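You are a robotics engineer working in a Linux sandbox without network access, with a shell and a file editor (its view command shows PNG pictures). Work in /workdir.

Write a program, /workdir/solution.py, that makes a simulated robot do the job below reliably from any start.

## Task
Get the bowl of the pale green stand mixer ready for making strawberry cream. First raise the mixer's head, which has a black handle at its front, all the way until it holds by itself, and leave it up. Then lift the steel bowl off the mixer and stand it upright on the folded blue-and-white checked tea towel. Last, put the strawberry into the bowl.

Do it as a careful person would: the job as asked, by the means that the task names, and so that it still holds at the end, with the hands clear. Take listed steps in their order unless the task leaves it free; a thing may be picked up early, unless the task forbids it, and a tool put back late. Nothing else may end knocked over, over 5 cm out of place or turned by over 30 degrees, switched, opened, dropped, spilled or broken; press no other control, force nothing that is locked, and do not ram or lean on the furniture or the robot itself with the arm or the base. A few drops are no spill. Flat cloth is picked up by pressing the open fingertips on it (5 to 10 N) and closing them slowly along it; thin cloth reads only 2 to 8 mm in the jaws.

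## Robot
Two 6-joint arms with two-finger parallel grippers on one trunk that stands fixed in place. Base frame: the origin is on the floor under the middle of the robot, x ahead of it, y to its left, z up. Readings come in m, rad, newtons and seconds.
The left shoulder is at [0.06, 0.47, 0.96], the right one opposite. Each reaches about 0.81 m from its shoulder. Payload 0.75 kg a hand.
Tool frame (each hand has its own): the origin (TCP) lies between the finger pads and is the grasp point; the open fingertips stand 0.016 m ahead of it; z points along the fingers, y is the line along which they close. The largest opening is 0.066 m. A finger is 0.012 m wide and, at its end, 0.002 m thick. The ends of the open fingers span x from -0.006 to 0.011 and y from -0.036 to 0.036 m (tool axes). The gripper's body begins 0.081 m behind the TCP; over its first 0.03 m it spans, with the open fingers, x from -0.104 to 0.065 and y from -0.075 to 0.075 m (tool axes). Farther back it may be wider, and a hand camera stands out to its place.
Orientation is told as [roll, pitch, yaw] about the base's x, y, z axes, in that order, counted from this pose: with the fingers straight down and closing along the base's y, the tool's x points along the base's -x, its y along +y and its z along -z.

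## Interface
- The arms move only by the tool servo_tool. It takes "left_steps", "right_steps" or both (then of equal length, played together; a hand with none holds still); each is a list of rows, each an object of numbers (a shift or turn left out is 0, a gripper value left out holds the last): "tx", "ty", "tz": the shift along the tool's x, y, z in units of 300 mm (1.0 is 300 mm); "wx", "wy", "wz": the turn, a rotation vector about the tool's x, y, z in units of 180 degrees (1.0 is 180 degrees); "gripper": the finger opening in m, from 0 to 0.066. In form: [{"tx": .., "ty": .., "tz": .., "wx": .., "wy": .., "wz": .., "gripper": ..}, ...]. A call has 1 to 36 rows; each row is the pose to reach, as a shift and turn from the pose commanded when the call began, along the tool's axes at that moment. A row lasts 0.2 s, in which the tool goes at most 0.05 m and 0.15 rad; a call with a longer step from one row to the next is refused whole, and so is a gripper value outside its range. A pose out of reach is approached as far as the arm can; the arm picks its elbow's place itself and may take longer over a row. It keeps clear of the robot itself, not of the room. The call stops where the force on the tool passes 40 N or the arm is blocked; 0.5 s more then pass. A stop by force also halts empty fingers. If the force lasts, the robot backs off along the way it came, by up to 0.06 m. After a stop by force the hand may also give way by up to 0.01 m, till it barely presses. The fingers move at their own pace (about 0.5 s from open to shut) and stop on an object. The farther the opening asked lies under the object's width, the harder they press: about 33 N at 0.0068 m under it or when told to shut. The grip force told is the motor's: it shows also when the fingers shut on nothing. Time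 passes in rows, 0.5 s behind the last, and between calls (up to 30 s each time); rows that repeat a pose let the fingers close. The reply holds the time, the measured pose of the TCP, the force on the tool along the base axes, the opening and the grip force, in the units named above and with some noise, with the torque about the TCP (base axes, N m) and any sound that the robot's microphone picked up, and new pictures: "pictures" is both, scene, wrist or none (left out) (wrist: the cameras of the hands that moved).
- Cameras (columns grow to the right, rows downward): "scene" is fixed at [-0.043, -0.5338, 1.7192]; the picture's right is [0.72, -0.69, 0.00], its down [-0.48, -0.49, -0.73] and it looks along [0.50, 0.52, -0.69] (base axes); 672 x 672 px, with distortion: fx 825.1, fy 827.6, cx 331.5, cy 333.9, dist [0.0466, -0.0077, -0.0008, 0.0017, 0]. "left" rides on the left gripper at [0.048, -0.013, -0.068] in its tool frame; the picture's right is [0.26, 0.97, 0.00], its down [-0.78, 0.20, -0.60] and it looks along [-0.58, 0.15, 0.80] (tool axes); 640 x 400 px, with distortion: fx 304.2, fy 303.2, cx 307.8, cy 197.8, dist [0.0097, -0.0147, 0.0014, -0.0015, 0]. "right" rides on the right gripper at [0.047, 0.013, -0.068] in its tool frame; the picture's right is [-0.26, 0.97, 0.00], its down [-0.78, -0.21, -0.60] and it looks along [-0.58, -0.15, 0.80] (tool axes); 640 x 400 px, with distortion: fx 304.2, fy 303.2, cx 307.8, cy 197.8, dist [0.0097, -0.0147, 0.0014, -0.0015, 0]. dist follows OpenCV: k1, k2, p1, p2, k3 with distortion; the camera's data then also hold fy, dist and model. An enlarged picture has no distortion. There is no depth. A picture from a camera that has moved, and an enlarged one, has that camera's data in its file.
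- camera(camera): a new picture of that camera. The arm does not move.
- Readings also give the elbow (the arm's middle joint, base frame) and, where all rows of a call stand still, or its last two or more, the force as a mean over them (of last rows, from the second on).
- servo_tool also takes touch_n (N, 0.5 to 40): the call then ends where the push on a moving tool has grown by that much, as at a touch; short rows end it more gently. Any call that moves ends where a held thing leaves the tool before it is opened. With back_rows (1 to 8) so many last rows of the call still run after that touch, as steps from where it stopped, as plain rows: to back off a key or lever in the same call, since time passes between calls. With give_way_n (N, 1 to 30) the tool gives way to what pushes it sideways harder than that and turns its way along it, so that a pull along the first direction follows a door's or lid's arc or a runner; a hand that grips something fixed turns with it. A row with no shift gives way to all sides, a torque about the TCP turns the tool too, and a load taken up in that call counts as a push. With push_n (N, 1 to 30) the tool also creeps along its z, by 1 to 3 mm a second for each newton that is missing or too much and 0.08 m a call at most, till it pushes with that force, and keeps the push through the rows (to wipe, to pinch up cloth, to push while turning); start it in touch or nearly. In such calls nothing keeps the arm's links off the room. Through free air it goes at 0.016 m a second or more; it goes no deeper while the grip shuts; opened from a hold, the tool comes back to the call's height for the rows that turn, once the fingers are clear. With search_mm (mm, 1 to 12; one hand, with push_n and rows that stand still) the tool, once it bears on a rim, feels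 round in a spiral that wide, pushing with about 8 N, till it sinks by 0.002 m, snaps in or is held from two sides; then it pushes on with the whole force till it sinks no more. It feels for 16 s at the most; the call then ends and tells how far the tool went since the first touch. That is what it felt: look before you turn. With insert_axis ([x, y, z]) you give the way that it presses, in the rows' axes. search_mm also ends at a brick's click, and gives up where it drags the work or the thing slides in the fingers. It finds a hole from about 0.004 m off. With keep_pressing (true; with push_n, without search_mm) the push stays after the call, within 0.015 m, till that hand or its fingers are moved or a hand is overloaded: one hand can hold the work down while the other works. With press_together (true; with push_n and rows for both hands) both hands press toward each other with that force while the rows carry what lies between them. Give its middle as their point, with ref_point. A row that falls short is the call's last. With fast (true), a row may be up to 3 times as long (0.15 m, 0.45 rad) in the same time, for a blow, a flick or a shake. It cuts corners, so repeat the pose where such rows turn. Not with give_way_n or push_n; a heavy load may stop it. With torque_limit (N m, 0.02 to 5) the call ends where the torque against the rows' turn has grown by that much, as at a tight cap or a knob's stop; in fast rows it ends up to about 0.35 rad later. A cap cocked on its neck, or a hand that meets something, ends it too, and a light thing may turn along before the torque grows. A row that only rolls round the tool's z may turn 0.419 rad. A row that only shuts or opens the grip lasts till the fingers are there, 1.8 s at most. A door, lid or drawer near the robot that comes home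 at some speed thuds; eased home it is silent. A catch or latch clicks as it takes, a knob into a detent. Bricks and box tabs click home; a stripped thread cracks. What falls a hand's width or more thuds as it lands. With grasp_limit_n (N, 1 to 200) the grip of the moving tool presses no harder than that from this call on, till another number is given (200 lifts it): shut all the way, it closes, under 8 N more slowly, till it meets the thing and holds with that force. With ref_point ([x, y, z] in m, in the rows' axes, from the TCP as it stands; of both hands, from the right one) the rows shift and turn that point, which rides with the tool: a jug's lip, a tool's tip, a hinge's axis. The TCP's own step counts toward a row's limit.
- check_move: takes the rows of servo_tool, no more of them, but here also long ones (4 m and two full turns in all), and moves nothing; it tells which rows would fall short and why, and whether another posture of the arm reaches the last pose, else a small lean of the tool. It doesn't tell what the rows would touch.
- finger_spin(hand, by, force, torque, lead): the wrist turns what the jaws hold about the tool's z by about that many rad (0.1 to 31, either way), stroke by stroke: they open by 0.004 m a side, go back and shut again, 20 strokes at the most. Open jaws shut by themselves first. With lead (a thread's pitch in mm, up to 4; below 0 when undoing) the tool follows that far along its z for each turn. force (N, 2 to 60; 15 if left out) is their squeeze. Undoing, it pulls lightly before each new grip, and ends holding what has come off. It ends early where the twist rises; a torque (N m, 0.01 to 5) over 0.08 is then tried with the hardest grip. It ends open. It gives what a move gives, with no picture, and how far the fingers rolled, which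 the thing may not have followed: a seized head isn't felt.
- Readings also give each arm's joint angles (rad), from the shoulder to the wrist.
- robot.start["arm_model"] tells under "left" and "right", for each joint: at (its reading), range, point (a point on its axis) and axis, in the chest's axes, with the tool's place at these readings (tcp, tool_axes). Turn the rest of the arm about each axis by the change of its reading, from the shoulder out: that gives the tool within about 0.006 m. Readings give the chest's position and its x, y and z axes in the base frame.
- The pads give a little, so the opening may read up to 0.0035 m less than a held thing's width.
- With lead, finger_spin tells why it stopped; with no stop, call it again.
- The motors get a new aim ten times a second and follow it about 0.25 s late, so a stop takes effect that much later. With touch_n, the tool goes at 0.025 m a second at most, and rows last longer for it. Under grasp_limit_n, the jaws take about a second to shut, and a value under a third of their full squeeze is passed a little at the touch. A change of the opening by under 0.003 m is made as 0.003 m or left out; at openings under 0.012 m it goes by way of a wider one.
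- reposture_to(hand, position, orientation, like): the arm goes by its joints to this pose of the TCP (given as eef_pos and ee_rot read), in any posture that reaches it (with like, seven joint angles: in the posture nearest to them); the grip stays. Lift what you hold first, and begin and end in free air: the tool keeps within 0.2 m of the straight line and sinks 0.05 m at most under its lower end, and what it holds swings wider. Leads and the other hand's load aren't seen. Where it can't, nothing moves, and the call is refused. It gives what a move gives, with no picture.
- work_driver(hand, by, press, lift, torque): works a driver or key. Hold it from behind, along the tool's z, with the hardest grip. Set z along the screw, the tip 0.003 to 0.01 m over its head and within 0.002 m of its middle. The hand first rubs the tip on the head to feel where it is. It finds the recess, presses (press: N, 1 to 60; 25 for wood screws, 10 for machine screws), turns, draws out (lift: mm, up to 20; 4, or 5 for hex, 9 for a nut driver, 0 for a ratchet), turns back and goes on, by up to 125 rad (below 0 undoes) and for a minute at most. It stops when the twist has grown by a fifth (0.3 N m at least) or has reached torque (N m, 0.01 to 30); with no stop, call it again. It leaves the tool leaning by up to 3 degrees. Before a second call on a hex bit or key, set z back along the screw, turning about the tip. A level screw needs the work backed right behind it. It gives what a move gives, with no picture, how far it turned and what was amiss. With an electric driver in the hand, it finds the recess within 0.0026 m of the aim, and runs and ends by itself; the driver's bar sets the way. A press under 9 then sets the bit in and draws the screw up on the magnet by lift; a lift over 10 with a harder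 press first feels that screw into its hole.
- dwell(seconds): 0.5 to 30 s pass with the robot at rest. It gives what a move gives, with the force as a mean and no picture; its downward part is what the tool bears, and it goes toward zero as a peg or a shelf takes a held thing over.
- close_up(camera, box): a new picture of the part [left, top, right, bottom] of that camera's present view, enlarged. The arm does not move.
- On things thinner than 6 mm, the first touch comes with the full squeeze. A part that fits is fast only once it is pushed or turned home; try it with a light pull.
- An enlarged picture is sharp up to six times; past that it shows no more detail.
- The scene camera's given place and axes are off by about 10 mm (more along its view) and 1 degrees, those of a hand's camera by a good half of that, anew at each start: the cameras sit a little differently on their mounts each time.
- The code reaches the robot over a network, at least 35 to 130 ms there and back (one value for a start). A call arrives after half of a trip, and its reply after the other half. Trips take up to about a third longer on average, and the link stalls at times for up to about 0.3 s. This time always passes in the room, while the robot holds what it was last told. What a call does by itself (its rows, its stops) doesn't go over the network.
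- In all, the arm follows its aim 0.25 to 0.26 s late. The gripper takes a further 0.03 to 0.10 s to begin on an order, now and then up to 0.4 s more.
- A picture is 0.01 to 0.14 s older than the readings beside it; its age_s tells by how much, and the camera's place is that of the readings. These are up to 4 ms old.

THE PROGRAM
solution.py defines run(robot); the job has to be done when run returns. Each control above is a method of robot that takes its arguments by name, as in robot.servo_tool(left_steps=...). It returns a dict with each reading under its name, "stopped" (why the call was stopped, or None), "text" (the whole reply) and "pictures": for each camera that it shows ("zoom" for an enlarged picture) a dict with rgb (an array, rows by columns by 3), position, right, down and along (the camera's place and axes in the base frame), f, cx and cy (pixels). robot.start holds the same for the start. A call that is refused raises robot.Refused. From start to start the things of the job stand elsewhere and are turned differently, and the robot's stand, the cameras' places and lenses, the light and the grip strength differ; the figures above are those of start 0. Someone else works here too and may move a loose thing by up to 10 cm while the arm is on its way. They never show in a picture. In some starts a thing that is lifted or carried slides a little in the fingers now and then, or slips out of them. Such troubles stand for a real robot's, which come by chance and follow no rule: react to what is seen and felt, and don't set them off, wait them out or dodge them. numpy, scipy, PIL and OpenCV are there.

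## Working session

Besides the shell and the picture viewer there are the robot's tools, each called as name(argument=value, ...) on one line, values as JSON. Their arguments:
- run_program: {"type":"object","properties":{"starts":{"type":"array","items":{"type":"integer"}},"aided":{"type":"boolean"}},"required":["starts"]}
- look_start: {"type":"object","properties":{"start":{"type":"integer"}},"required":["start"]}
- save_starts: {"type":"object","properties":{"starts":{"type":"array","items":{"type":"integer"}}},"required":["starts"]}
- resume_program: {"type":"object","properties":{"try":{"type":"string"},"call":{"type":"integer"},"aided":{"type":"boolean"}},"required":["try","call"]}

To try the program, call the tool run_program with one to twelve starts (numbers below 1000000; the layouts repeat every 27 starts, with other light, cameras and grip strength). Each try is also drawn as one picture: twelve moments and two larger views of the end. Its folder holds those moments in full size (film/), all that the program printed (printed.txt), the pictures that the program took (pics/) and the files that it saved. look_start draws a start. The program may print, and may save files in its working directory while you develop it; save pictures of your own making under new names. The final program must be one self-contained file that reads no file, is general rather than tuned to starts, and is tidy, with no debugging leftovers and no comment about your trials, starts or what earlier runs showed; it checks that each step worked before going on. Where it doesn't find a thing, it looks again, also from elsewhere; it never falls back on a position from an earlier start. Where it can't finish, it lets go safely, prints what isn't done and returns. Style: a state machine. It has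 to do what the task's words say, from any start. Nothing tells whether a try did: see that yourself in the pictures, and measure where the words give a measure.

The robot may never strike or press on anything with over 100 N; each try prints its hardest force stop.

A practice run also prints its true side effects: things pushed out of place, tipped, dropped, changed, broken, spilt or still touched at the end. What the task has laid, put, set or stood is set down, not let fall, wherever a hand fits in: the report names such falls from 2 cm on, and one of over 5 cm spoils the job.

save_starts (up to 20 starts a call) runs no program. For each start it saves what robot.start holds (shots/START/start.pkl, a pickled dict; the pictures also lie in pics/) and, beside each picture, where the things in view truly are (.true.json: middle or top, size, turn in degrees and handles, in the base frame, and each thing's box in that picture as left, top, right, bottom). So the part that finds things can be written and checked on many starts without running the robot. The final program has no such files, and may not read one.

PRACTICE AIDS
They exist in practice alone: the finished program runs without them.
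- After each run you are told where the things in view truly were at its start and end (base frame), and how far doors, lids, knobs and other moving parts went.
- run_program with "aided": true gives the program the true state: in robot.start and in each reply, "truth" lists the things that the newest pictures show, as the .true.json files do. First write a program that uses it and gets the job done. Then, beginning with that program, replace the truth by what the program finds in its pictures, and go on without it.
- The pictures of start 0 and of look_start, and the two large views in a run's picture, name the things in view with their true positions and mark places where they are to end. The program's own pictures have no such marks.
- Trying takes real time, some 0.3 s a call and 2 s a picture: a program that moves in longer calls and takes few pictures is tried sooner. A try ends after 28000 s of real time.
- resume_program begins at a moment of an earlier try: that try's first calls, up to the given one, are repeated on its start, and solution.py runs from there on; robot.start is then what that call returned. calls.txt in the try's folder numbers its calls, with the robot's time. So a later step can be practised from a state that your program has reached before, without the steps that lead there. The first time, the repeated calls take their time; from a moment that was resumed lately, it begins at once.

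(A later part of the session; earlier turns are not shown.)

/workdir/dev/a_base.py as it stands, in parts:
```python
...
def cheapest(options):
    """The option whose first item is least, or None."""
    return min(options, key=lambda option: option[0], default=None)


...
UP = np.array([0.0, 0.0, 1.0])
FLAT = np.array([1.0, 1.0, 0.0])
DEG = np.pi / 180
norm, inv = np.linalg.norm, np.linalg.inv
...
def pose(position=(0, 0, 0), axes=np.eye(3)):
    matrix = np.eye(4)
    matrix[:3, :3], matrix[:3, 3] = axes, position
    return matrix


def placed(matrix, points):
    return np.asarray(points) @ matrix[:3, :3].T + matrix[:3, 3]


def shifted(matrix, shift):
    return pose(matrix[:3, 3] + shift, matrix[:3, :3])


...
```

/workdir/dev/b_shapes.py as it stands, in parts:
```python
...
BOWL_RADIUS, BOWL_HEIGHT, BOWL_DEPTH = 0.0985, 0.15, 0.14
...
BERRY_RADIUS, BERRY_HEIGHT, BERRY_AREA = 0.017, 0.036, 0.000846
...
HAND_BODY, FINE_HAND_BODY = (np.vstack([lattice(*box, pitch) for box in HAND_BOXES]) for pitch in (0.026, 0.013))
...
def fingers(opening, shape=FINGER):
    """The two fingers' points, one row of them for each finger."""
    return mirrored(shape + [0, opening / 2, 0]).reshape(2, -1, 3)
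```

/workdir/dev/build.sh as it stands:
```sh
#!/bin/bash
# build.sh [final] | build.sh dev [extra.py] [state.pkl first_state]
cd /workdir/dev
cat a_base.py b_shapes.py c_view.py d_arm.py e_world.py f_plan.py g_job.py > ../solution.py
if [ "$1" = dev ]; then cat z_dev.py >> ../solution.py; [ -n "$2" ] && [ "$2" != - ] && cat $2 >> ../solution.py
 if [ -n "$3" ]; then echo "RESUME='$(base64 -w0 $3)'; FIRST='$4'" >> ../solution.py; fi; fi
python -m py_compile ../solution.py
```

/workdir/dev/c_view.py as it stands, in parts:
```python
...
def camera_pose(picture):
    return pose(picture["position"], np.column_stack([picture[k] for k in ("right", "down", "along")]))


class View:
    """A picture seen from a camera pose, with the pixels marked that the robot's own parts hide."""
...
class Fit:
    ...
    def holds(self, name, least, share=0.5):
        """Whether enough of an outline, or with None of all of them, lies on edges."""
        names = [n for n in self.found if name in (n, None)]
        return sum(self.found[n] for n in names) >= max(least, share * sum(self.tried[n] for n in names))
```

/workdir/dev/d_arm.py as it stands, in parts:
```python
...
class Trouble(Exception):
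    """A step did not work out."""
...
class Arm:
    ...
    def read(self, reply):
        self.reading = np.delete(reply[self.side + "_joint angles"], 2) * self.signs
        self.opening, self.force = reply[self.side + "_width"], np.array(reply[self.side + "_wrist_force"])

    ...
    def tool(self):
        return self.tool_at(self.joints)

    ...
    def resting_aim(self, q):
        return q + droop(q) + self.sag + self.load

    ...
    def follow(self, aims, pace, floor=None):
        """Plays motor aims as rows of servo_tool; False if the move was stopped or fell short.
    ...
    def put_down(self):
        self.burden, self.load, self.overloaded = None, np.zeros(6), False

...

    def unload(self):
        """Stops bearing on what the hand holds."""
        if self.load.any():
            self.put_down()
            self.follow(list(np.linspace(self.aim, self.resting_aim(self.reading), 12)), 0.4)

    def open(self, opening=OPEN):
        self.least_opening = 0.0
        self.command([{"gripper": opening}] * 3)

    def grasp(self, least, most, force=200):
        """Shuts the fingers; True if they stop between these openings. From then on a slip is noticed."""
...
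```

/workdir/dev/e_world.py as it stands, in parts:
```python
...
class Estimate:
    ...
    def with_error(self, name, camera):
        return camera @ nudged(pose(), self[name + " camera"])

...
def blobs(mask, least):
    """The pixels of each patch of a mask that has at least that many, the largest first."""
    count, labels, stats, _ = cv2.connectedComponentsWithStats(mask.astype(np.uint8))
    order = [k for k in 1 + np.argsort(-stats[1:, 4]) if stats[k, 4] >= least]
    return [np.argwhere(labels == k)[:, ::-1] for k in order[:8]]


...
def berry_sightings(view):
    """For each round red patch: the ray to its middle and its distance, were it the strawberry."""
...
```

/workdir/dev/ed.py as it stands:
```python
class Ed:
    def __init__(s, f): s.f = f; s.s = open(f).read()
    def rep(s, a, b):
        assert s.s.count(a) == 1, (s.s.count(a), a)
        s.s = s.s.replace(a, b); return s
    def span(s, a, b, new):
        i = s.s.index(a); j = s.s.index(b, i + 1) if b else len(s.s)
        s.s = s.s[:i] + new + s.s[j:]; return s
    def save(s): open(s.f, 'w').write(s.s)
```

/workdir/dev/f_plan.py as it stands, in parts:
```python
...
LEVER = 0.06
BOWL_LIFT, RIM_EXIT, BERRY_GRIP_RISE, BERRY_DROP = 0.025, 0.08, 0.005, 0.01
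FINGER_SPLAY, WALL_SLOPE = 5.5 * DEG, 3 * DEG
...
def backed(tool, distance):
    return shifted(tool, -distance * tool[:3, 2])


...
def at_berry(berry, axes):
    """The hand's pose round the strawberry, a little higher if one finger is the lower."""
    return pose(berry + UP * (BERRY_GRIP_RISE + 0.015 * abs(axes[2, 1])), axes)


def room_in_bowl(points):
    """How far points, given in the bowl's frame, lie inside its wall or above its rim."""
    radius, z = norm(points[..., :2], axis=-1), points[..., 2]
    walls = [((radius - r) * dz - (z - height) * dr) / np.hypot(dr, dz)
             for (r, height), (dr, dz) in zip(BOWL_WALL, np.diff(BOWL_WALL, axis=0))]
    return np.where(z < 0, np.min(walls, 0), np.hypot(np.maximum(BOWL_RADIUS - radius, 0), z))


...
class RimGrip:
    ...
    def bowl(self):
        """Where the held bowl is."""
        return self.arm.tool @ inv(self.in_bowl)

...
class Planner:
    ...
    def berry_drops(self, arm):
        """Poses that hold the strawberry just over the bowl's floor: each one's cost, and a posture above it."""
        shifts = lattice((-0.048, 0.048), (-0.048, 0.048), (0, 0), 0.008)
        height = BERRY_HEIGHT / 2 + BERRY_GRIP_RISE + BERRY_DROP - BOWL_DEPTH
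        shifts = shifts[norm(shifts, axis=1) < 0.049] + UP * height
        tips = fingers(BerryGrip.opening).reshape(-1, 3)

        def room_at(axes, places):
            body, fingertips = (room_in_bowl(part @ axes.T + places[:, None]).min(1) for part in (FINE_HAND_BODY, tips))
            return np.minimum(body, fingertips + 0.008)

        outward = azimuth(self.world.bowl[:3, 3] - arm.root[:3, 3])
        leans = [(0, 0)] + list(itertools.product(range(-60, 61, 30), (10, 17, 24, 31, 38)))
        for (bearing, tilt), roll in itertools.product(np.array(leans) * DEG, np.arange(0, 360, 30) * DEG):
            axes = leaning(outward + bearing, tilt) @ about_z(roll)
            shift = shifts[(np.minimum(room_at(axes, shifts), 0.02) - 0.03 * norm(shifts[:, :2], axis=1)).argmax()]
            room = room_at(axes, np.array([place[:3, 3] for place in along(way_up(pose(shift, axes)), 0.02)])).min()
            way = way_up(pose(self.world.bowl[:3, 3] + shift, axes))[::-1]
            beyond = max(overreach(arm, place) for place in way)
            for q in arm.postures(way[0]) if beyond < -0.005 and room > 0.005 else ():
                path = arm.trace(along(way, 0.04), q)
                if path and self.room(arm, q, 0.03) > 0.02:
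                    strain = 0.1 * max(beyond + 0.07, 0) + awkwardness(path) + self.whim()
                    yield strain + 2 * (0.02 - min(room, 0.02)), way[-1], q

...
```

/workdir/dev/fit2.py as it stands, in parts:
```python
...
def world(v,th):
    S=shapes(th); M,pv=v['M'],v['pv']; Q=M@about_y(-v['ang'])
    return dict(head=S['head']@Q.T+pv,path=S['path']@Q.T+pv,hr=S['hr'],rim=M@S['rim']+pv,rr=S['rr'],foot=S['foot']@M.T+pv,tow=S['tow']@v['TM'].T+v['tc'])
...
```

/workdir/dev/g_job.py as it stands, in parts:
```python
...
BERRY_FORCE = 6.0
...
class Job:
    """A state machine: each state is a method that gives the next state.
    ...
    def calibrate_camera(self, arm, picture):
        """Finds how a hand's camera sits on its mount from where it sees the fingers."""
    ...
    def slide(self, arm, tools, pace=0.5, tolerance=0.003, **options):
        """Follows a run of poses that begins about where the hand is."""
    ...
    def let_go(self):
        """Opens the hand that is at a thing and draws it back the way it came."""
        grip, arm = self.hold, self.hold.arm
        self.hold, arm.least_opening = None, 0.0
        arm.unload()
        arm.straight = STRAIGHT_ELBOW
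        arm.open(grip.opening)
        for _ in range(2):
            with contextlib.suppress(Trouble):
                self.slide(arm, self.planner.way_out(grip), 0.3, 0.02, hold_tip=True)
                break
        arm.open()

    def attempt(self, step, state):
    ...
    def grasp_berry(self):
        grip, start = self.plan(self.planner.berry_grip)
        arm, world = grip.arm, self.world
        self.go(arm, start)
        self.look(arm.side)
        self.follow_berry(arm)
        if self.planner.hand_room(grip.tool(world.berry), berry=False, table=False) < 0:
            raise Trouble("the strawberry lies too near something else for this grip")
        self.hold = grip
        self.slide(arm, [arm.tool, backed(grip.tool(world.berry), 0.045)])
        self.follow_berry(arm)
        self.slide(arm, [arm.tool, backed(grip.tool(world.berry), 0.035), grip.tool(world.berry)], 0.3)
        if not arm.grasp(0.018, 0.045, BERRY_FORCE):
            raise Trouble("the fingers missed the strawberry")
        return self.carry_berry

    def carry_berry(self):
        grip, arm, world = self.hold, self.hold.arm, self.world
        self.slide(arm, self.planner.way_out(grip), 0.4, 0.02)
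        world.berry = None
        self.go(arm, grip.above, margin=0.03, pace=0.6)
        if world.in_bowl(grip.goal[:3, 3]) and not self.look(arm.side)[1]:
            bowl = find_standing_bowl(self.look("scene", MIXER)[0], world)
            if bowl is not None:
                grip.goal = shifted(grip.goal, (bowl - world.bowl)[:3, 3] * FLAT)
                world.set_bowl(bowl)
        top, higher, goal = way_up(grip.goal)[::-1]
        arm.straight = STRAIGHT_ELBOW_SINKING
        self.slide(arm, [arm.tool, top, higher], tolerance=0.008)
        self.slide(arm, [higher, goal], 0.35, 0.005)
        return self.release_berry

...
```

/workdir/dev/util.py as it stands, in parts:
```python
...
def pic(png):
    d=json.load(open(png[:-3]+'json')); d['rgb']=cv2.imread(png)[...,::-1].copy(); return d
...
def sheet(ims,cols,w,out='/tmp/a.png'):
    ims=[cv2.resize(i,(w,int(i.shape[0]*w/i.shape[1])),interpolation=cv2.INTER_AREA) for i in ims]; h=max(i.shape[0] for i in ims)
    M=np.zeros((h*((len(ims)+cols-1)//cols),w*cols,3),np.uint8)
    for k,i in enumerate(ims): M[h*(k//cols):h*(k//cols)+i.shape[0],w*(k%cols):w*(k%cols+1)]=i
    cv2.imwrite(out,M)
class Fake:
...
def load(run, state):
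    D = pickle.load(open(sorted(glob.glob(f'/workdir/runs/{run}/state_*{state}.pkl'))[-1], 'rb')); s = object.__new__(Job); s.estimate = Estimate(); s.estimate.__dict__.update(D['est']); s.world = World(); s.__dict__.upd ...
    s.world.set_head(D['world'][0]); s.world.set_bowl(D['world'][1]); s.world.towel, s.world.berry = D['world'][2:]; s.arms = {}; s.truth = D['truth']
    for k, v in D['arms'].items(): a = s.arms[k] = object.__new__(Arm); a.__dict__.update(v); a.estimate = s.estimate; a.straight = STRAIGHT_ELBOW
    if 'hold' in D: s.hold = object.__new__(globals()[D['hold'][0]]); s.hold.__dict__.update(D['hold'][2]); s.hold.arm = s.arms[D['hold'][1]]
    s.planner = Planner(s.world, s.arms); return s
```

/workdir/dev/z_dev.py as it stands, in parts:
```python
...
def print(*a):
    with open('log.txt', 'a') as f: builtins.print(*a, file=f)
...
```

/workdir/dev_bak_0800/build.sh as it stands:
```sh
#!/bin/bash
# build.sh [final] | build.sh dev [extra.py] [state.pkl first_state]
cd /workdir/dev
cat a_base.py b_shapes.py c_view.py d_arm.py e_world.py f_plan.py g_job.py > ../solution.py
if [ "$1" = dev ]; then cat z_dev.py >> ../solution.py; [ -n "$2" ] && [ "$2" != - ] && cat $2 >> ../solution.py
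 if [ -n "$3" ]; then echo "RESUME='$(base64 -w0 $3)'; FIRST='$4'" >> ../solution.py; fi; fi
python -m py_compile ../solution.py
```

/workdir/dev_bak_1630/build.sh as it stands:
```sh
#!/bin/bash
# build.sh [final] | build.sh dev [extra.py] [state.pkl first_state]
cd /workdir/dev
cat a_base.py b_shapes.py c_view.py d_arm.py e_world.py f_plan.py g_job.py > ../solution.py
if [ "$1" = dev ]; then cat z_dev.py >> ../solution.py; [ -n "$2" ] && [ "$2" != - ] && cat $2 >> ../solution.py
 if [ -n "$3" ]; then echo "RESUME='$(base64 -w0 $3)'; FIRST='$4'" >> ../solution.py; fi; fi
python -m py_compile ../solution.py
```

resume_program(try="056_start200", call=130, aided=true)

```text
start 200: the program crashed; ended at 370 s after 1 calls; force stops 0; side effects: berry is still touched; picture: runs/058_start200/film.png
truly, at the start (base frame, m): stand mixer head middle [0.708, -0.056, 1.036], turned to -0.0 degrees (shut 0.0, open 50.0); mixer bowl middle [0.663, -0.126, 0.866], turned -45.0 degrees; folded tea towel middle [0.58, 0.127, 0.758], turned -45.0 degrees; hulled strawberry middle [0.421, -0.133, 0.768], turned -112.0 degrees
truly, at the end (base frame, m): stand mixer head middle [0.767, 0.004, 1.111], turned to 49.5 degrees (shut 0.0, open 50.0); mixer bowl middle [0.604, 0.12, 0.842], turned -19.0 degrees; folded tea towel middle [0.58, 0.127, 0.758], turned -45.0 degrees; hulled strawberry middle [0.42, -0.134, 0.769], turned -113.0 degrees; stand mixer middle [0.7, -0.064, 0.862], turned -45.0 degrees; stand mixer beater middle [0.647, -0.116, 1.073], turned to 0.1 degrees (shut 0.0, open 180.0); dining table middle [0.776, -0.143, 0.375], turned -42.0 degrees; dining chair middle [0.447, -0.171, 0.361], turned -88.0 degrees
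truly, parts that move: stand mixer head turns from 0 (shut) to 50 (open) degrees: -0 at the start, -0 to 49.5 on the way, 49.5 at the end; stand mixer beater turns from 0 (shut) to 180 (open) degrees: 0 at the start, 0 to 0.1 on the way, 0.1 at the end; stand mixer speed dial turns from 0 (shut) to 120 (open) degrees: 0 at the start, 0 to 0 on the way, 0 at the end
Traceback (most recent call last):
  File "solution.py", line 4, in run
    print(r["t"], r["left_eef_pos"], r["left_ee_rot"], r["left_width"], r["left_grasp_force"])
          ~^^^^^
KeyError: 't'
```

resume_program(try="056_start200", call=133, aided=true)

```text
start 200: the program crashed; ended at 386 s after 1 calls; force stops 0; side effects: berry is still touched; picture: runs/059_start200/film.png
truly, at the start (base frame, m): stand mixer head middle [0.708, -0.056, 1.036], turned to -0.0 degrees (shut 0.0, open 50.0); mixer bowl middle [0.663, -0.126, 0.866], turned -45.0 degrees; folded tea towel middle [0.58, 0.127, 0.758], turned -45.0 degrees; hulled strawberry middle [0.421, -0.133, 0.768], turned -112.0 degrees
truly, at the end (base frame, m): stand mixer head middle [0.767, 0.004, 1.111], turned to 49.5 degrees (shut 0.0, open 50.0); mixer bowl middle [0.604, 0.12, 0.842], turned -19.0 degrees; folded tea towel middle [0.58, 0.127, 0.758], turned -45.0 degrees; hulled strawberry middle [0.389, -0.077, 0.896], turned -113.0 degrees; stand mixer beater middle [0.647, -0.116, 1.073], turned to 0.1 degrees (shut 0.0, open 180.0); stand mixer middle [0.7, -0.064, 0.862], turned -45.0 degrees
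truly, parts that move: stand mixer head turns from 0 (shut) to 50 (open) degrees: -0 at the start, -0 to 49.5 on the way, 49.5 at the end; stand mixer beater turns from 0 (shut) to 180 (open) degrees: 0.1 at the start, 0.1 to 0.1 on the way, 0.1 at the end
Traceback (most recent call last):
  File "solution.py", line 4, in run
    print(r["t"], r["left_eef_pos"], r["left_ee_rot"], r["left_width"], r["left_grasp_force"])
          ~^^^^^
KeyError: 't'
```

resume_program(try="056_start200", call=135, aided=true)

```text
start 200: the program crashed; ended at 396 s after 1 calls; force stops 0; side effects: berry is still touched; picture: runs/060_start200/film.png
truly, at the start (base frame, m): stand mixer head middle [0.708, -0.056, 1.036], turned to -0.0 degrees (shut 0.0, open 50.0); mixer bowl middle [0.663, -0.126, 0.866], turned -45.0 degrees; folded tea towel middle [0.58, 0.127, 0.758], turned -45.0 degrees; hulled strawberry middle [0.421, -0.133, 0.768], turned -112.0 degrees
truly, at the end (base frame, m): stand mixer head middle [0.767, 0.004, 1.111], turned to 49.5 degrees (shut 0.0, open 50.0); mixer bowl middle [0.604, 0.12, 0.842], turned -19.0 degrees; folded tea towel middle [0.58, 0.127, 0.758], turned -45.0 degrees; hulled strawberry middle [0.577, 0.134, 0.932], turned -89.0 degrees; stand mixer middle [0.7, -0.064, 0.862], turned -45.0 degrees; stand mixer beater middle [0.647, -0.116, 1.073], turned to 0.1 degrees (shut 0.0, open 180.0); stand mixer speed dial middle [0.854, -0.012, 1.056], turned to 0.0 degrees (shut 0.0, open 120.0); stand mixer cord middle [0.895, 0.033, 0.757]; dining table middle [0.776, -0.143, 0.375], turned -42.0 degrees
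truly, parts that move: stand mixer head turns from 0 (shut) to 50 (open) degrees: -0 at the start, -0 to 49.5 on the way, 49.5 at the end; stand mixer beater turns from 0 (shut) to 180 (open) degrees: 0.1 at the start, 0.1 to 0.1 on the way, 0.1 at the end; stand mixer speed dial turns from 0 (shut) to 120 (open) degrees: 0 at the start, 0 to 0 on the way, 0 at the end
Traceback (most recent call last):
  File "solution.py", line 4, in run
    print(r["t"], r["left_eef_pos"], r["left_ee_rot"], r["left_width"], r["left_grasp_force"])
          ~^^^^^
KeyError: 't'
```

```bash
cd /workdir/dev && ./build.sh && wc -l ../solution.py && cd ../runs && ls 058_start200/pics 059_start200/pics 060_start200/pics | grep -v json | tr '\n' ' ' && python - <<'E'
import cv2,numpy as np,glob
fs=[sorted(glob.glob(f'/workdir/runs/{r}_start200/pics/*_left.png'))[-1] for r in ('058','059','060')]+['/workdir/runs/056_start200/pics/167_left.png']
print(fs)
ims=[cv2.resize(cv2.imread(f)[:,120:520],None,fx=.8,fy=.8) for f in fs]
cv2.imwrite('/tmp/v200.png',(255*(np.hstack(ims)/255.)**.75).astype(np.uint8))
E
```

```text
2050 ../solution.py
058_start200/pics: 164_left.png  059_start200/pics: 169_left.png  060_start200/pics: 172_left.png ['/workdir/runs/058_start200/pics/164_left.png', '/workdir/runs/059_start200/pics/169_left.png', '/workdir/runs/060_start200/pics/172_left.png', '/workdir/runs/056_start200/pics/167_left.png']
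```

View /tmp/v200.png

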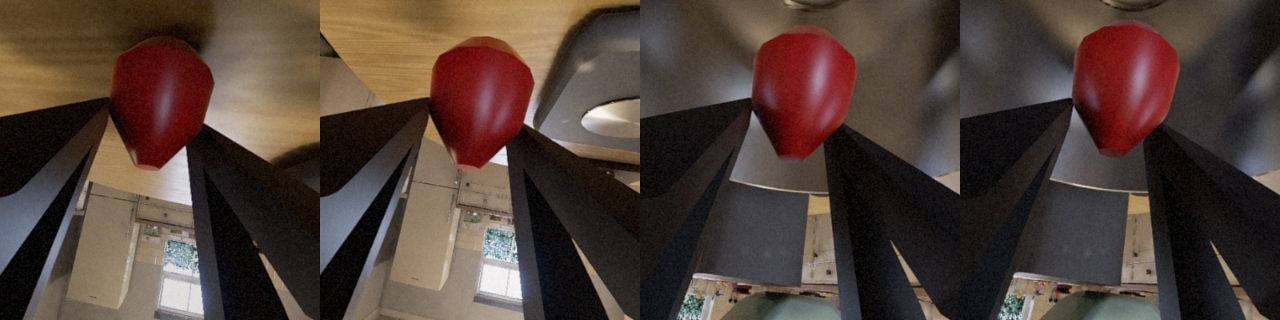

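```bash
cd /workdir/dev && cat util.py && ls ../shots | head -50 | tr '\n' ' '; ls ../runs/057_start200 | tr '\n' ' ' | cut -c1-900
```

```text
import json,pickle,glob,sys,time
for f in ('a_base.py','b_shapes.py','c_view.py','d_arm.py','e_world.py','f_plan.py','g_job.py'): exec(compile(open('/workdir/dev/'+f).read(),f,'exec'))
np.set_printoptions(suppress=True,linewidth=200)
def pic(png):
    d=json.load(open(png[:-3]+'json')); d['rgb']=cv2.imread(png)[...,::-1].copy(); return d
def truth_of(s):
    T={x['name']:x for x in json.load(open(f'/workdir/shots/{s if s<40 else s%27}/pics/000_scene.true.json'))['things']}
    return T,pose(T['stand mixer head']['pivot'],about_z(np.radians(T['mixer bowl']['yaw']-90)))
def overlay(d,view,outl,extra=None):
    im=(255*(d['rgb'][...,::-1]/255.)**.75).astype(np.uint8).copy()
    im[view.hidden>0]=im[view.hidden>0]*0.7+[60,0,0]
    for name,(cue,rows) in outl.items():
        if len(rows):
            for p in view.project(rows[view.shows(rows[:,0]),0]): cv2.circle(im,tuple((p*8).astype(int)),9,{'green':(0,0,255),'dark':(0,255,255),'any':(0,255,0),'blue':(255,0,255),'red':(255,255,0)}[cue],-1,cv2.LINE_AA,3)
    if extra: cv2.putText(im,extra,(4,16),0,0.5,(0,255,255))
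    return im
def sheet(ims,cols,w,out='/tmp/a.png'):
    ims=[cv2.resize(i,(w,int(i.shape[0]*w/i.shape[1])),interpolation=cv2.INTER_AREA) for i in ims]; h=max(i.shape[0] for i in ims)
    M=np.zeros((h*((len(ims)+cols-1)//cols),w*cols,3),np.uint8)
    for k,i in enumerate(ims): M[h*(k//cols):h*(k//cols)+i.shape[0],w*(k%cols):w*(k%cols+1)]=i
    cv2.imwrite(out,M)
class Fake:
    class Refused(Exception): pass
    def __init__(s,n): s.start=pickle.load(open(f'/workdir/shots/{n}/start.pkl','rb'))
def load(run, state):
    D = pickle.load(open(sorted(glob.glob(f'/workdir/runs/{run}/state_*{state}.pkl'))[-1], 'rb')); s = object.__new__(Job); s.estimate = Estimate(); s.estimate.__dict__.update(D['est']); s.world = World(); s.__dict__.update(D['job'])
    s.world.set_head(D['world'][0]); s.world.set_bowl(D['world'][1]); s.world.towel, s.world.berry = D['world'][2:]; s.arms = {}; s.truth = D['truth']
    for k, v in D['arms'].items(): a = s.arms[k] = object.__new__(Arm); a.__dict__.update(v); a.estimate = s.estimate; a.straight = STRAIGHT_ELBOW
    if 'hold' in D: s.hold = object.__new__(globals()[D['hold'][0]]); s.hold.__dict__.update(D['hold'][2]); s.hold.arm = s.arms[D['hold'][1]]
    s.planner = Planner(s.world, s.arms); return s
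0 1 10 11 12 13 14 15 16 17 18 19 2 20 21 22 23 24 25 26 27 28 29 3 30 31 32 33 34 35 36 37 38 39 4 5 6 7 71 8 81 9 calls.txt film film.png fit_002.jpg fit_004.jpg fit_006.jpg fit_051.jpg fit_052.jpg fit_053.jpg fit_055.jpg fit_066.jpg fit_085.jpg fit_086.jpg fit_092.jpg fit_094.jpg fit_097.jpg fit_104.jpg fit_119.jpg fit_120.jpg fit_121.jpg fit_123.jpg fit_138.jpg fit_139.jpg fit_151.jpg fit_154.jpg fit_155.jpg log.txt pics printed.txt solution.py state_000_find_mixer.pkl state_000_grasp_handle.pkl state_010_raise_head.pkl state_050_check_head.pkl state_051_check_bowl.pkl state_053_grasp_bowl.pkl state_059_carry_bowl.pkl state_065_aim_bowl.pkl state_067_stand_bowl.pkl state_084_check_head.pkl state_085_check_bowl.pkl state_086_grasp_bowl.pkl state_101_carry_bowl.pkl state_103_aim_bowl.pkl state_105_stand_bowl.pkl state_118_check_head.pkl state_119_check_bowl.pkl state_120_check_berry.pkl state_121_grasp_berry.pkl state_132_carry_berry.pkl state_142_release_berry.pkl state_147_check_berry.pkl state_15
```

save_starts(starts=[200,201,202,203,204,205,206,207,208,209,210,211])

```text
shots/200: start.pkl, pics/000_scene.true.json, pics/000_right.true.json, pics/000_left.true.json
shots/201: start.pkl, pics/000_scene.true.json, pics/000_right.true.json, pics/000_left.true.json
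shots/202: start.pkl, pics/000_scene.true.json, pics/000_right.true.json, pics/000_left.true.json
shots/203: start.pkl, pics/000_scene.true.json, pics/000_right.true.json, pics/000_left.true.json
shots/204: start.pkl, pics/000_scene.true.json, pics/000_right.true.json, pics/000_left.true.json
shots/205: start.pkl, pics/000_scene.true.json, pics/000_right.true.json, pics/000_left.true.json
shots/206: start.pkl, pics/000_scene.true.json, pics/000_right.true.json, pics/000_left.true.json
shots/207: start.pkl, pics/000_scene.true.json, pics/000_right.true.json, pics/000_left.true.json
shots/208: start.pkl, pics/000_scene.true.json, pics/000_right.true.json, pics/000_left.true.json
shots/209: start.pkl, pics/000_scene.true.json, pics/000_right.true.json, pics/000_left.true.json
shots/210: start.pkl, pics/000_scene.true.json, pics/000_right.true.json, pics/000_left.true.json
shots/211: start.pkl, pics/000_scene.true.json, pics/000_right.true.json, pics/000_left.true.json
```

```bash
cd /workdir/dev && cat > t27.py <<'E'
exec(open('util.py').read())
import os
def reddest(d):
    best=None
    for f in sorted(glob.glob(d+'/pics/*_left.png')):
        if f.endswith('000_left.png'): continue
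        im=cv2.imread(f).astype(float); b,g,r=cv2.split(im)
        a=(np.log((r+15)/(np.maximum(g,b)+15))>0.75).sum()
        if best is None or a>best[0]: best=(a,f)
    return best[1]
for d in sorted(sum([glob.glob(f'/workdir/runs/{r}_start*') for r in sys.argv[1:]],[])):
    n=int(d.split('start')[-1])
    if glob.glob(d+'/state_*'): j=load(os.path.basename(d),'end')
    else:
        j=Job(Fake(n)); j.calibrate_camera(j.arms['left'], j.robot.start['pictures']['left'])
    arm=j.arms['left']; f=reddest(d)
    v=View(pic(f), j.estimate.with_error('left',arm.mount))
    S=[v.eye+r*dist for r,dist in berry_sightings(v)]
    S=sorted(S,key=norm)[:1]
    print(os.path.basename(d), f[-12:-9], arm.calibrated, [(s*1e3).round(1) for s in S])
E
python t27.py 053 054 056 057 058 059 060
```

```text
053_start75 120 True [array([ 2.8,  1.1, 11. ])]
053_start76 131 True [array([-5.3,  0.6, 48.4])]
053_start78 158 True [array([-14.7,   2.5,  12.8])]
053_start80 135 True [array([-11.4,   4.4,  15.3])]
053_start81 169 True [array([-12.1,   6. ,  18.5])]
053_start85 111 True [array([-2.8,  1.6, 12.3])]
053_start88 061 True [array([ 45.2, 257.2, 250.8])]
053_start91 134 True [array([-2.8,  1. , 48.4])]
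053_start92 186 True [array([-2.3,  0.8,  5.1])]
053_start93 110 True [array([-2.8, -1.3, 48.9])]
053_start95 168 True [array([ 1. ,  1.2, 11.1])]
053_start96 167 True [array([2.8, 0.5, 7.4])]
054_start100 134 True [array([2.4, 2.6, 6.7])]
054_start109 141 True [array([3.2, 1.1, 4.5])]
054_start77 136 True [array([5.2, 1.2, 4.5])]
054_start79 139 True [array([ 2.3,  2.7, 11.7])]
054_start86 185 True [array([2.5, 1.1, 7.4])]
054_start88 132 True [array([3.4, 0.1, 3.1])]
054_start89 132 True [array([-0.7,  1.1,  8.7])]
054_start90 154 True [array([ 2. , -0.2,  5.4])]
054_start94 191 True [array([-3.9,  1.8,  8.5])]
054_start97 140 True [array([-1.5,  4.5, 18. ])]
054_start98 190 True [array([ 5.3,  1. , -1.2])]
054_start99 152 True [array([-3.2,  0.6,  6.7])]
056_start200 167 True [array([15.2,  0.5, 12.9])]
056_start201 120 True [array([-11.8,   1.8,   7.3])]
056_start202 116 True [array([-0.3,  1.1,  3.4])]
056_start203 136 True [array([ 6.7,  0.3, 13.8])]
056_start204 134 True [array([1.2, 1.3, 3.1])]
056_start205 116 True [array([-1.6,  1.4, 12.1])]
056_start206 139 False [array([ 12.7,  -9.4, -10. ])]
056_start207 107 True [array([-5.3, -2.4, 47.8])]
056_start208 129 True [array([0.6, 0.2, 2.7])]
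056_start209 175 True [array([3. , 0.7, 6.3])]
056_start210 113 True [array([ 0.3,  0.8, 10.8])]
056_start211 133 True [array([-14.2,   3.4,  11.2])]
057_start200 170 True [array([-1.3,  1.3,  5.2])]
057_start211 143 True [array([ 2.1,  0.6, -1.3])]
058_start200 164 True [array([11.1,  0.4, 13. ])]
059_start200 169 True [array([11.7,  1.1, 11.9])]
060_start200 172 True [array([13.7,  0.5, 12.9])]
```

```bash
cd /workdir/dev && cat > t28.py <<'E'
exec(open('util.py').read())
j=Job(Fake(200)); j.calibrate_camera(j.arms['left'], j.robot.start['pictures']['left']); arm=j.arms['left']
for f in ('056_start200/pics/152_left.png','056_start200/pics/154_left.png','058_start200/pics/164_left.png'):
    p=pic('/workdir/runs/'+f); tool=camera_pose(p)@inv(arm.mount)
    v=View(p, j.estimate.with_error('left',arm.mount))
    S=sorted([v.eye+r*dist for r,dist in berry_sightings(v)],key=norm)[0]
    print(f[-12:], 'tcp', (tool[:3,3]*1e3).round(1), 'z', tool[:3,2].round(2), 'berry in tool', (S*1e3).round(1), 'base', (placed(tool,S)*1e3).round(1))
ims=[]
for f in ('056_start200/pics/154_left.png','056_start206/pics/139_left.png','057_start200/pics/170_left.png','056_start204/pics/134_left.png'):
    im=cv2.imread('/workdir/runs/'+f); b,g,r=cv2.split(im.astype(float)); m=np.log((r+15)/(np.maximum(g,b)+15))>0.75
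    px=blobs(m,100)[0]; c=px.mean(0); s=np.sqrt(len(px))*1.5
    M=np.array([[320/s,0,160-c[0]*320/s],[0,320/s,160-c[1]*320/s]]); ims.append((255*(cv2.warpAffine(im,M,(320,320),flags=cv2.INTER_CUBIC)/255.)**.6).astype(np.uint8))
for r,s in (('056',207),('053',76),('053',91),('053',93)):
    L=[l for l in open(f'/workdir/runs/{r}_start{s}/calls.txt')]
    fs=sorted(glob.glob(f'/workdir/runs/{r}_start{s}/pics/*_left.png'))
    ims.append((255*(cv2.resize(cv2.imread(fs[-2])[:,120:520],(320,320))/255.)**.6).astype(np.uint8))
sheet(ims,4,320)
E
python t28.py
```

```text
152_left.png tcp [375.5 -86.8 847.1] z [ 0.33 -0.57 -0.75] berry in tool [  1.6   4.2 100.5] base [ 412.3 -141.4  770.9]
154_left.png tcp [ 396.3 -113.   806.8] z [ 0.33 -0.57 -0.75] berry in tool [ 1.2 -0.2 49.2] base [ 412.  -140.4  769. ]
164_left.png tcp [ 412.1 -143.1  783.9] z [ 0.34 -0.58 -0.74] berry in tool [11.1  0.4 13. ] base [ 414.  -142.8  766.9]
```

View /tmp/a.png

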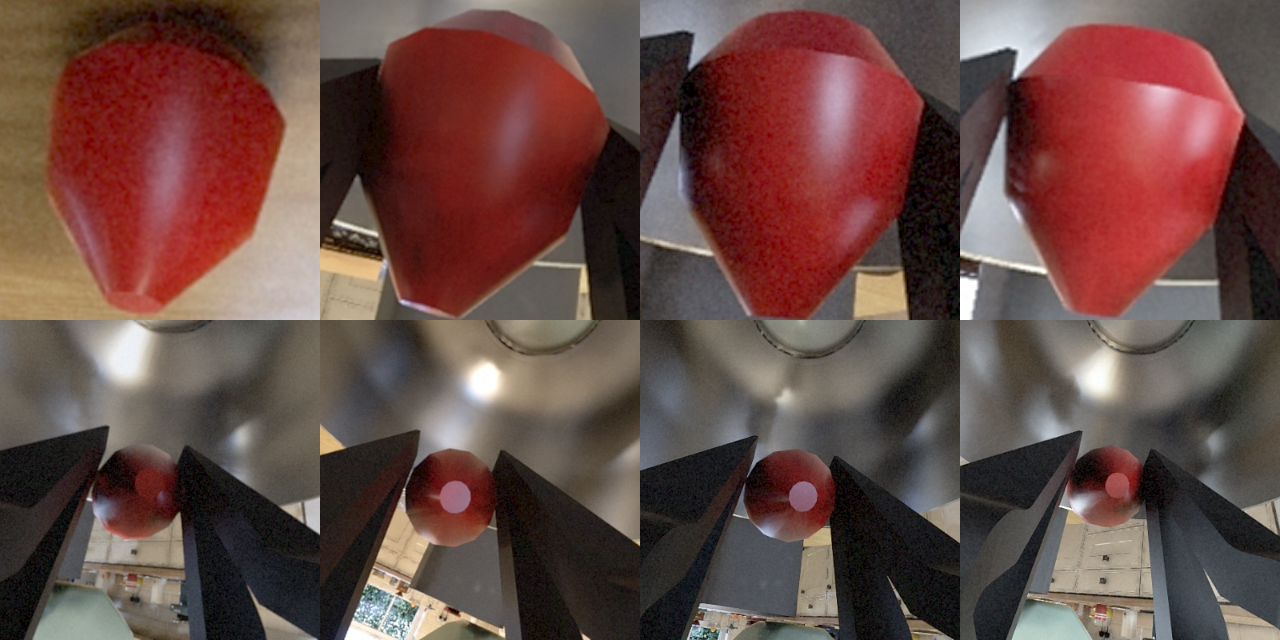

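```bash
cd /workdir && cat > solution.py <<'E'
def run(robot):
    r = robot.start
    print(r["left_eef_pos"], r["left_ee_rot"], r["left_joint angles"], r["left_width"], r["left_wrist_force"])
    for _ in range(3):
        r = robot.dwell(seconds=1.0)
        print(r["left_eef_pos"], r["left_joint angles"], r["left_width"], r["left_wrist_force"])
    r = robot.servo_tool(left_steps=[{"gripper": 0.066}] * 3)
    print(r["left_eef_pos"], r["left_joint angles"], r["left_width"], r["left_wrist_force"])
    r = robot.servo_tool(left_steps=[{"gripper": 0.0}] * 9, grasp_limit_n=6.0)
    print(r["left_eef_pos"], r["left_joint angles"], r["left_width"], r["left_wrist_force"])
E
```

```text
(no output)
```

resume_program(try="056_start200", call=129, aided=true)

```text
start 200: the program ran to its end; ended at 376 s after 5 calls; force stops 0; side effects: berry is still touched; picture: runs/062_start200/film.png
truly, at the start (base frame, m): stand mixer head middle [0.708, -0.056, 1.036], turned to -0.0 degrees (shut 0.0, open 50.0); mixer bowl middle [0.663, -0.126, 0.866], turned -45.0 degrees; folded tea towel middle [0.58, 0.127, 0.758], turned -45.0 degrees; hulled strawberry middle [0.421, -0.133, 0.768], turned -112.0 degrees
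truly, at the end (base frame, m): stand mixer head middle [0.767, 0.004, 1.111], turned to 49.5 degrees (shut 0.0, open 50.0); mixer bowl middle [0.604, 0.12, 0.842], turned -19.0 degrees; folded tea towel middle [0.58, 0.127, 0.758], turned -45.0 degrees; hulled strawberry middle [0.42, -0.134, 0.769], turned -113.0 degrees; stand mixer middle [0.7, -0.064, 0.862], turned -45.0 degrees; stand mixer beater middle [0.647, -0.116, 1.073], turned to 0.1 degrees (shut 0.0, open 180.0); dining table middle [0.776, -0.143, 0.375], turned -42.0 degrees; dining chair middle [0.447, -0.171, 0.361], turned -88.0 degrees
truly, parts that move: stand mixer head turns from 0 (shut) to 50 (open) degrees: -0 at the start, -0 to 49.5 on the way, 49.5 at the end; stand mixer beater turns from 0 (shut) to 180 (open) degrees: 0 at the start, 0 to 0.1 on the way, 0.1 at the end; stand mixer speed dial turns from 0 (shut) to 120 (open) degrees: 0 at the start, 0 to 0 on the way, 0 at the end
[0.4107, -0.1397, 0.7761] [0.118, -0.712, -1.222] [1.051, 1.105, 0.0, 0.862, -0.014, 0.456, -0.119] 0.0659 [-2.1, 6.0, -8.1]
[0.4109, -0.1402, 0.7773] [1.051, 1.103, 0.0, 0.86, -0.014, 0.456, -0.119] 0.0659 [-0.3, 2.2, -7.7]
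[0.4109, -0.1407, 0.7786] [1.051, 1.103, 0.0, 0.859, -0.014, 0.457, -0.119] 0.0659 [1.1, 0.5, -8.4]
[0.4111, -0.1412, 0.7802] [1.051, 1.101, 0.0, 0.859, -0.014, 0.457, -0.117] 0.0659 [10.0, -15.0, -7.3]
[0.411, -0.1414, 0.7807] [1.051, 1.1, 0.0, 0.859, -0.014, 0.457, -0.117] 0.0659 [8.7, -14.3, -7.5]
[0.4109, -0.1423, 0.7828] [1.052, 1.096, 0.0, 0.862, -0.017, 0.449, -0.112] 0.0289 [7.3, -13.3, -1.6]
```

```bash
cd /workdir/dev && ./build.sh && wc -l ../solution.py
```

```text
2050 ../solution.py
```

```bash
cd /workdir/dev && cat > t29.py <<'E'
exec(open('util.py').read())
import os
for run in ('057_start200','053_start85','054_start94','053_start81','053_start91'):
    j=load(run,'grasp_berry'); arm=j.arms['left']
    for BERRY_DROP in (0.01,0.006,0.002,-0.002):
        c,goal,q=cheapest(j.planner.berry_drops(arm))
        loc=shifted(goal,-j.world.bowl[:3,3])
        body=room_in_bowl(placed(loc,FINE_HAND_BODY)); tips=room_in_bowl(placed(loc,fingers(0.046).reshape(-1,3))).min()
        print(run,BERRY_DROP,round(c,4),'at',(loc[:3,3]*1e3).round(),'tilt',round(np.arccos(-goal[2,2])/DEG),'x up',goal[2,0].round(2),'body',round(body.min()*1e3),(FINE_HAND_BODY[body.argmin()]*1e3).round(),'tips',round(tips*1e3),'tcp',round(float(room_in_bowl(loc[:3,3]))*1e3))
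E
python t29.py; cd ../runs; for d in 053_start* 054_start* 057_start*; do grep -A0 '^== release_berry' $d/log.txt | tail -1 | sed -E 's/.*bowl (\[[^]]*\]).*strawberry (\[[^]]*\]).*/\1 \2/' | tr -d '[]' | awk -v d=$d '{printf "%s r=%.0f z=%d | ", substr(d,10), sqrt(($1-$4)^2+($2-$5)^2), $6}'; done
```

```text
057_start200 0.01 0.0083 at [  -8.   32. -107.] tilt 24 x up -0.41 body 19 [ 19.  75. -95.] tips 12 tcp 33
057_start200 0.006 0.0113 at [  -8.   32. -111.] tilt 24 x up -0.41 body 18 [ 19.  75. -70.] tips 9 tcp 29
057_start200 0.002 0.0164 at [ -16.   16. -115.] tilt 24 x up -0.41 body 15 [ 19.  75. -70.] tips 7 tcp 25
057_start200 -0.002 0.0229 at [  -8.   32. -119.] tilt 31 x up -0.52 body 14 [ 19.  75. -70.] tips 3 tcp 21
053_start85 0.01 0.0049 at [  -8.   32. -107.] tilt 24 x up -0.41 body 18 [ 19.  75. -95.] tips 12 tcp 33
053_start85 0.006 0.0063 at [  -8.   32. -111.] tilt 24 x up -0.41 body 17 [ 19.  75. -70.] tips 9 tcp 29
053_start85 0.002 0.0106 at [   8.   24. -115.] tilt 24 x up -0.41 body 16 [ 19.  75. -70.] tips 7 tcp 25
053_start85 -0.002 0.0186 at [   8.   16. -119.] tilt 24 x up -0.41 body 13 [ 19. -75. -70.] tips 3 tcp 21
054_start94 0.01 0.0088 at [   0.   32. -107.] tilt 24 x up -0.41 body 19 [ 19. -75. -95.] tips 13 tcp 33
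054_start94 0.006 0.0109 at [   0.   32. -111.] tilt 24 x up -0.41 body 19 [ 19. -75. -70.] tips 10 tcp 29
054_start94 0.002 0.0162 at [   0.   24. -115.] tilt 24 x up -0.41 body 16 [ 19. -75. -70.] tips 7 tcp 25
054_start94 -0.002 0.025 at [   0.   16. -119.] tilt 24 x up -0.41 body 12 [ 64. -24. -90.] tips 3 tcp 21
053_start81 0.01 0.0011 at [  -8.   32. -107.] tilt 24 x up -0.41 body 20 [ 19.  75. -95.] tips 13 tcp 33
053_start81 0.006 0.0049 at [  -8.   32. -111.] tilt 24 x up -0.41 body 19 [ 19.  75. -70.] tips 10 tcp 29
053_start81 0.002 0.0106 at [  -8.   24. -115.] tilt 24 x up -0.41 body 15 [ 19.  75. -70.] tips 7 tcp 25
053_start81 -0.002 0.0186 at [   0.   24. -119.] tilt 24 x up -0.41 body 11 [ 19. -75. -70.] tips 3 tcp 21
053_start91 0.01 0.0092 at [  -8.   32. -107.] tilt 24 x up -0.41 body 17 [ 19.  75. -95.] tips 12 tcp 33
053_start91 0.006 0.0106 at [  -8.   32. -111.] tilt 24 x up -0.41 body 17 [ 19.  75. -70.] tips 9 tcp 29
053_start91 0.002 0.0146 at [   8.   24. -115.] tilt 24 x up -0.41 body 16 [ 19.  75. -70.] tips 7 tcp 25
053_start91 -0.002 0.0218 at [   8.   16. -119.] tilt 24 x up -0.41 body 13 [ 19. -75. -70.] tips 3 tcp 21
75 r=38 z=-180 | 76 r=34 z=-174 | 78 r=42 z=-175 | 80 r=31 z=-179 | 81 r=35 z=-171 | 85 r=39 z=-179 | 91 r=33 z=-169 | 92 r=39 z=-173 | 93 r=34 z=-177 | 95 r=39 z=-180 | 96 r=36 z=-179 | 100 r=35 z=-181 | 109 r=28 z=-181 | 77 r=30 z=-179 | 79 r=41 z=-184 | 86 r=37 z=-180 | 88 r=34 z=-181 | 89 r=26 z=-182 | 90 r=28 z=-176 | 94 r=36 z=-179 | 97 r=37 z=-187 | 98 r=28 z=-174 | 99 r=43 z=-179 | 200 r=37 z=-177 | 211 r=33 z=-172 | 
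```

```bash
cd /workdir/dev && python - <<'E'
from ed import Ed
Ed('f_plan.py').rep('BOWL_LIFT, RIM_EXIT, BERRY_GRIP_RISE, BERRY_DROP = 0.025, 0.08, 0.005, 0.01','BOWL_LIFT, RIM_EXIT, UNDER_FINGERTIPS, OVER_BOWL_FLOOR = 0.025, 0.08, 0.005, 0.028'
).span('''    """The hand's pose round the strawberry, a little''','def room_in_bowl','''    """The hand's pose round the strawberry, low enough to hold it below its taper."""
    lowest = (fingers(2 * BERRY_RADIUS) @ axes[2]).min()
    return pose(berry + UP * (UNDER_FINGERTIPS - BERRY_HEIGHT / 2 - lowest), axes)


''').rep('''        height = BERRY_HEIGHT / 2 + BERRY_GRIP_RISE + BERRY_DROP - BOWL_DEPTH
        shifts = shifts[norm(shifts, axis=1) < 0.049] + UP * height
''','''        shifts = shifts[norm(shifts, axis=1) < 0.049] + UP * (OVER_BOWL_FLOOR - BOWL_DEPTH)
''').save()
Ed('d_arm.py').span('    def unload(self):','    def open(self','''    def relax(self):
        """Takes the motors' lead back, since a joint creeps on under it."""
        self.follow(list(np.linspace(self.aim, self.resting_aim(self.reading), 12)), 0.4)

    def unload(self):
        """Stops bearing on what the hand holds."""
        if self.load.any():
            self.put_down()
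            self.relax()

''').save()
Ed('g_job.py').span('''        self.slide(arm, [arm.tool, backed(grip.tool(world.berry), 0.035), grip.tool(world.berry)], 0.3)''','    def carry_berry','''        tool = grip.tool(world.berry)
        self.slide(arm, [arm.tool, backed(tool, 0.035), tool], 0.3, 0.008)
        for _ in range(4):
            arm.relax()
            if round_berry(arm.tool, tool, 0.003):
                break
            self.slide(arm, [arm.tool, tool], 0.3, 0.008)
        if not arm.grasp(0.018, 0.045, BERRY_FORCE):
            raise Trouble("the fingers missed the strawberry")
        if not round_berry(arm.tool, tool, 0.006):
            raise Trouble("the fingers hold the strawberry too far from its middle")
        return self.carry_berry

''').save()
Ed('f_plan.py').rep('def room_in_bowl','''def round_berry(tool, goal, tolerance):
    """Whether a hand is near enough to its pose round the strawberry; to be lower does no harm."""
    miss = (tool - goal)[:3, 3]
    return norm(miss * FLAT) < tolerance + 0.002 and miss[2] < tolerance


def room_in_bowl''').save()
E
grep -n "BERRY_GRIP_RISE\|BERRY_DROP" a_base.py b_shapes.py c_view.py d_arm.py e_world.py f_plan.py g_job.py; cat t22.py | head -30; grep -n "def recover" -A22 g_job.py | tail -10
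```

```text
from util import *
mm=lambda v:(np.asarray(v)*1e3).round().astype(int)
L=dict(A='042_start54',B='048_start82',C='048_start83',D='048_start84',E='048_start87',F='048_start69')
B=dict(A=[(446,-189),(234,-163),(480,-100)],B=[(411,-166),(427,-233),(497,-143)],C=[(273,-214),(390,-206),(315,-187),(450,-150)],D=[(234,-163),(342,-85),(354,-120),(240,-188),(443,-212),(253,-221),(510,-180)],E=[(259,-208),(370,-136)],F=[(224,-214),(266,-168),(356,-119),(429,-153),(498,-99),(388,-231)])
for k in sys.argv[1]:
    s=load(L[k],'grasp_berry' if k!='A' else 'grasp_bowl'); P=s.planner; w=s.world; w.set_head(HEAD_TRAVEL)
    for a in s.arms.values(): a.reading=a.rest.copy()
    if k=='A': w.set_bowl(pose([0.09,-0.22,-0.066],about_z(0.3)))
    if k=='D': w.set_bowl(pose([0.09,-0.22,-0.066],about_z(0.3)))
    for b in B[k]:
        w.berry=np.array([b[0],b[1],-215])/1e3; line=f'{k} {b}'
        for n in range(2):
            t=time.time()
            try: g,q=P.berry_grip()
            except Trouble as x: line+=' NONE'; break
            line+=f' | {g.arm.side[0]} tilt {np.arccos(-g.axes[2,2])/DEG:.0f} slant {g.axes[2,1]:.2f} room {P.hand_room(g.tool(w.berry),berry=False,table=False)*1e3:.0f} to {mm(g.goal[:3,3])} {time.time()-t:.1f}s'
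            if w.in_bowl(g.goal[:3,3]): break
            w.berry=g.goal[:3,3]*FLAT+UP*-0.215
        print(line)
499-            floor = world.bowl[2, 3] - BOWL_DEPTH if inside else world.level_under(tool[:3, 3], 0.04)
500-            self.slide(arm, [tool, shifted(tool, UP * (floor + BERRY_HEIGHT - tool[2, 3]))], 0.3, 0.01)
501-            return self.release_berry
502-        self.let_go()
503-        return self.check_head
504-
505-    def finish(self):
506-        with contextlib.suppress(Trouble):
507-            self.park()
508-        return self.report
```

```bash
cd /workdir/dev && sed -i 's/OVER_BOWL_FLOOR/RELEASE_HEIGHT/g' f_plan.py && python - <<'E'
from ed import Ed
Ed('g_job.py').rep('''            raise Trouble("the fingers hold the strawberry too far from its middle")''','''            arm.open()
            raise Trouble("the fingers met the strawberry too far from its middle")''').rep('(floor + BERRY_HEIGHT - tool[2, 3])','(floor + RELEASE_HEIGHT - tool[2, 3])').save()
E
./build.sh dev; (timeout 550 python t22.py ABC > /tmp/o1.txt 2>&1 &  timeout 550 python t22.py DEF > /tmp/o2.txt 2>&1; wait); cat /tmp/o1.txt /tmp/o2.txt
```

```text
A (446, -189) | l tilt 40 slant 0.00 room 34 to [  98 -196 -178] 10.4s
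A (234, -163) | l tilt 40 slant 0.00 room 7 to [  82 -188 -178] 9.1s
A (480, -100) | r tilt 0 slant 0.00 room 56 to [ 424 -223 -209] 21.6s | l tilt 30 slant 0.00 room 50 to [  98 -196 -178] 10.5s
B (411, -166) | l tilt 40 slant 0.00 room 34 to [  74 -194 -178] 9.7s
B (427, -233) | l tilt 40 slant 0.00 room 34 to [  74 -194 -178] 10.9s
B (497, -143) | r tilt 30 slant -0.00 room 50 to [ 379 -221 -207] 19.2s | l tilt 30 slant 0.00 room 50 to [  74 -194 -178] 10.1s
C (273, -214) | l tilt 40 slant 0.00 room 34 to [  85 -174 -177] 10.0s
C (390, -206) | l tilt 40 slant 0.00 room 34 to [  85 -174 -177] 10.2s
C (315, -187) | l tilt 40 slant -0.00 room 34 to [  85 -174 -177] 9.8s
C (450, -150) | r tilt 0 slant 0.00 room 56 to [ 337 -221 -209] 14.0s | l tilt 40 slant 0.00 room 34 to [  85 -174 -177] 10.8s
D (234, -163) | l tilt 40 slant 0.00 room 7 to [  74 -196 -178] 9.1s
D (342, -85) | r tilt 0 slant 0.00 room 23 to [ 342 -219 -209] 13.7s | l tilt 30 slant -0.00 room 50 to [  74 -196 -178] 11.2s
D (354, -120) | l tilt 40 slant -0.00 room 12 to [  74 -196 -178] 10.6s
D (240, -188) | l tilt 50 slant 0.00 room 17 to [  74 -196 -178] 9.8s
D (443, -212) | l tilt 40 slant 0.00 room 34 to [  74 -196 -178] 10.0s
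D (253, -221) | l tilt 40 slant 0.00 room 31 to [  74 -196 -178] 9.9s
D (510, -180) | r tilt 30 slant 0.00 room 50 to [ 396 -219 -207] 17.5s | l tilt 40 slant 0.00 room 20 to [  74 -196 -178] 10.8s
E (259, -208) | l tilt 40 slant 0.00 room 34 to [  66 -201 -178] 10.0s
E (370, -136) | r tilt 0 slant 0.00 room 46 to [ 341 -220 -209] 13.3s | l tilt 40 slant -0.00 room 34 to [  66 -201 -178] 10.1s
F (224, -214) | l tilt 50 slant -0.00 room 8 to [ 101 -180 -178] 8.5s
F (266, -168) | l tilt 50 slant 0.00 room 16 to [ 101 -180 -178] 9.0s
F (356, -119) | r tilt 15 slant -0.00 room 42 to [ 356 -218 -207] 13.1s | l tilt 40 slant -0.00 room 34 to [ 101 -180 -178] 10.8s
F (429, -153) | l tilt 50 slant -0.00 room 17 to [ 101 -180 -178] 10.3s
F (498, -99) | r tilt 0 slant 0.00 room 56 to [ 383 -218 -209] 16.2s | l tilt 40 slant -0.00 room 34 to [ 101 -180 -178] 10.4s
F (388, -231) | l tilt 30 slant -0.00 room 50 to [ 101 -180 -178] 10.8s
```

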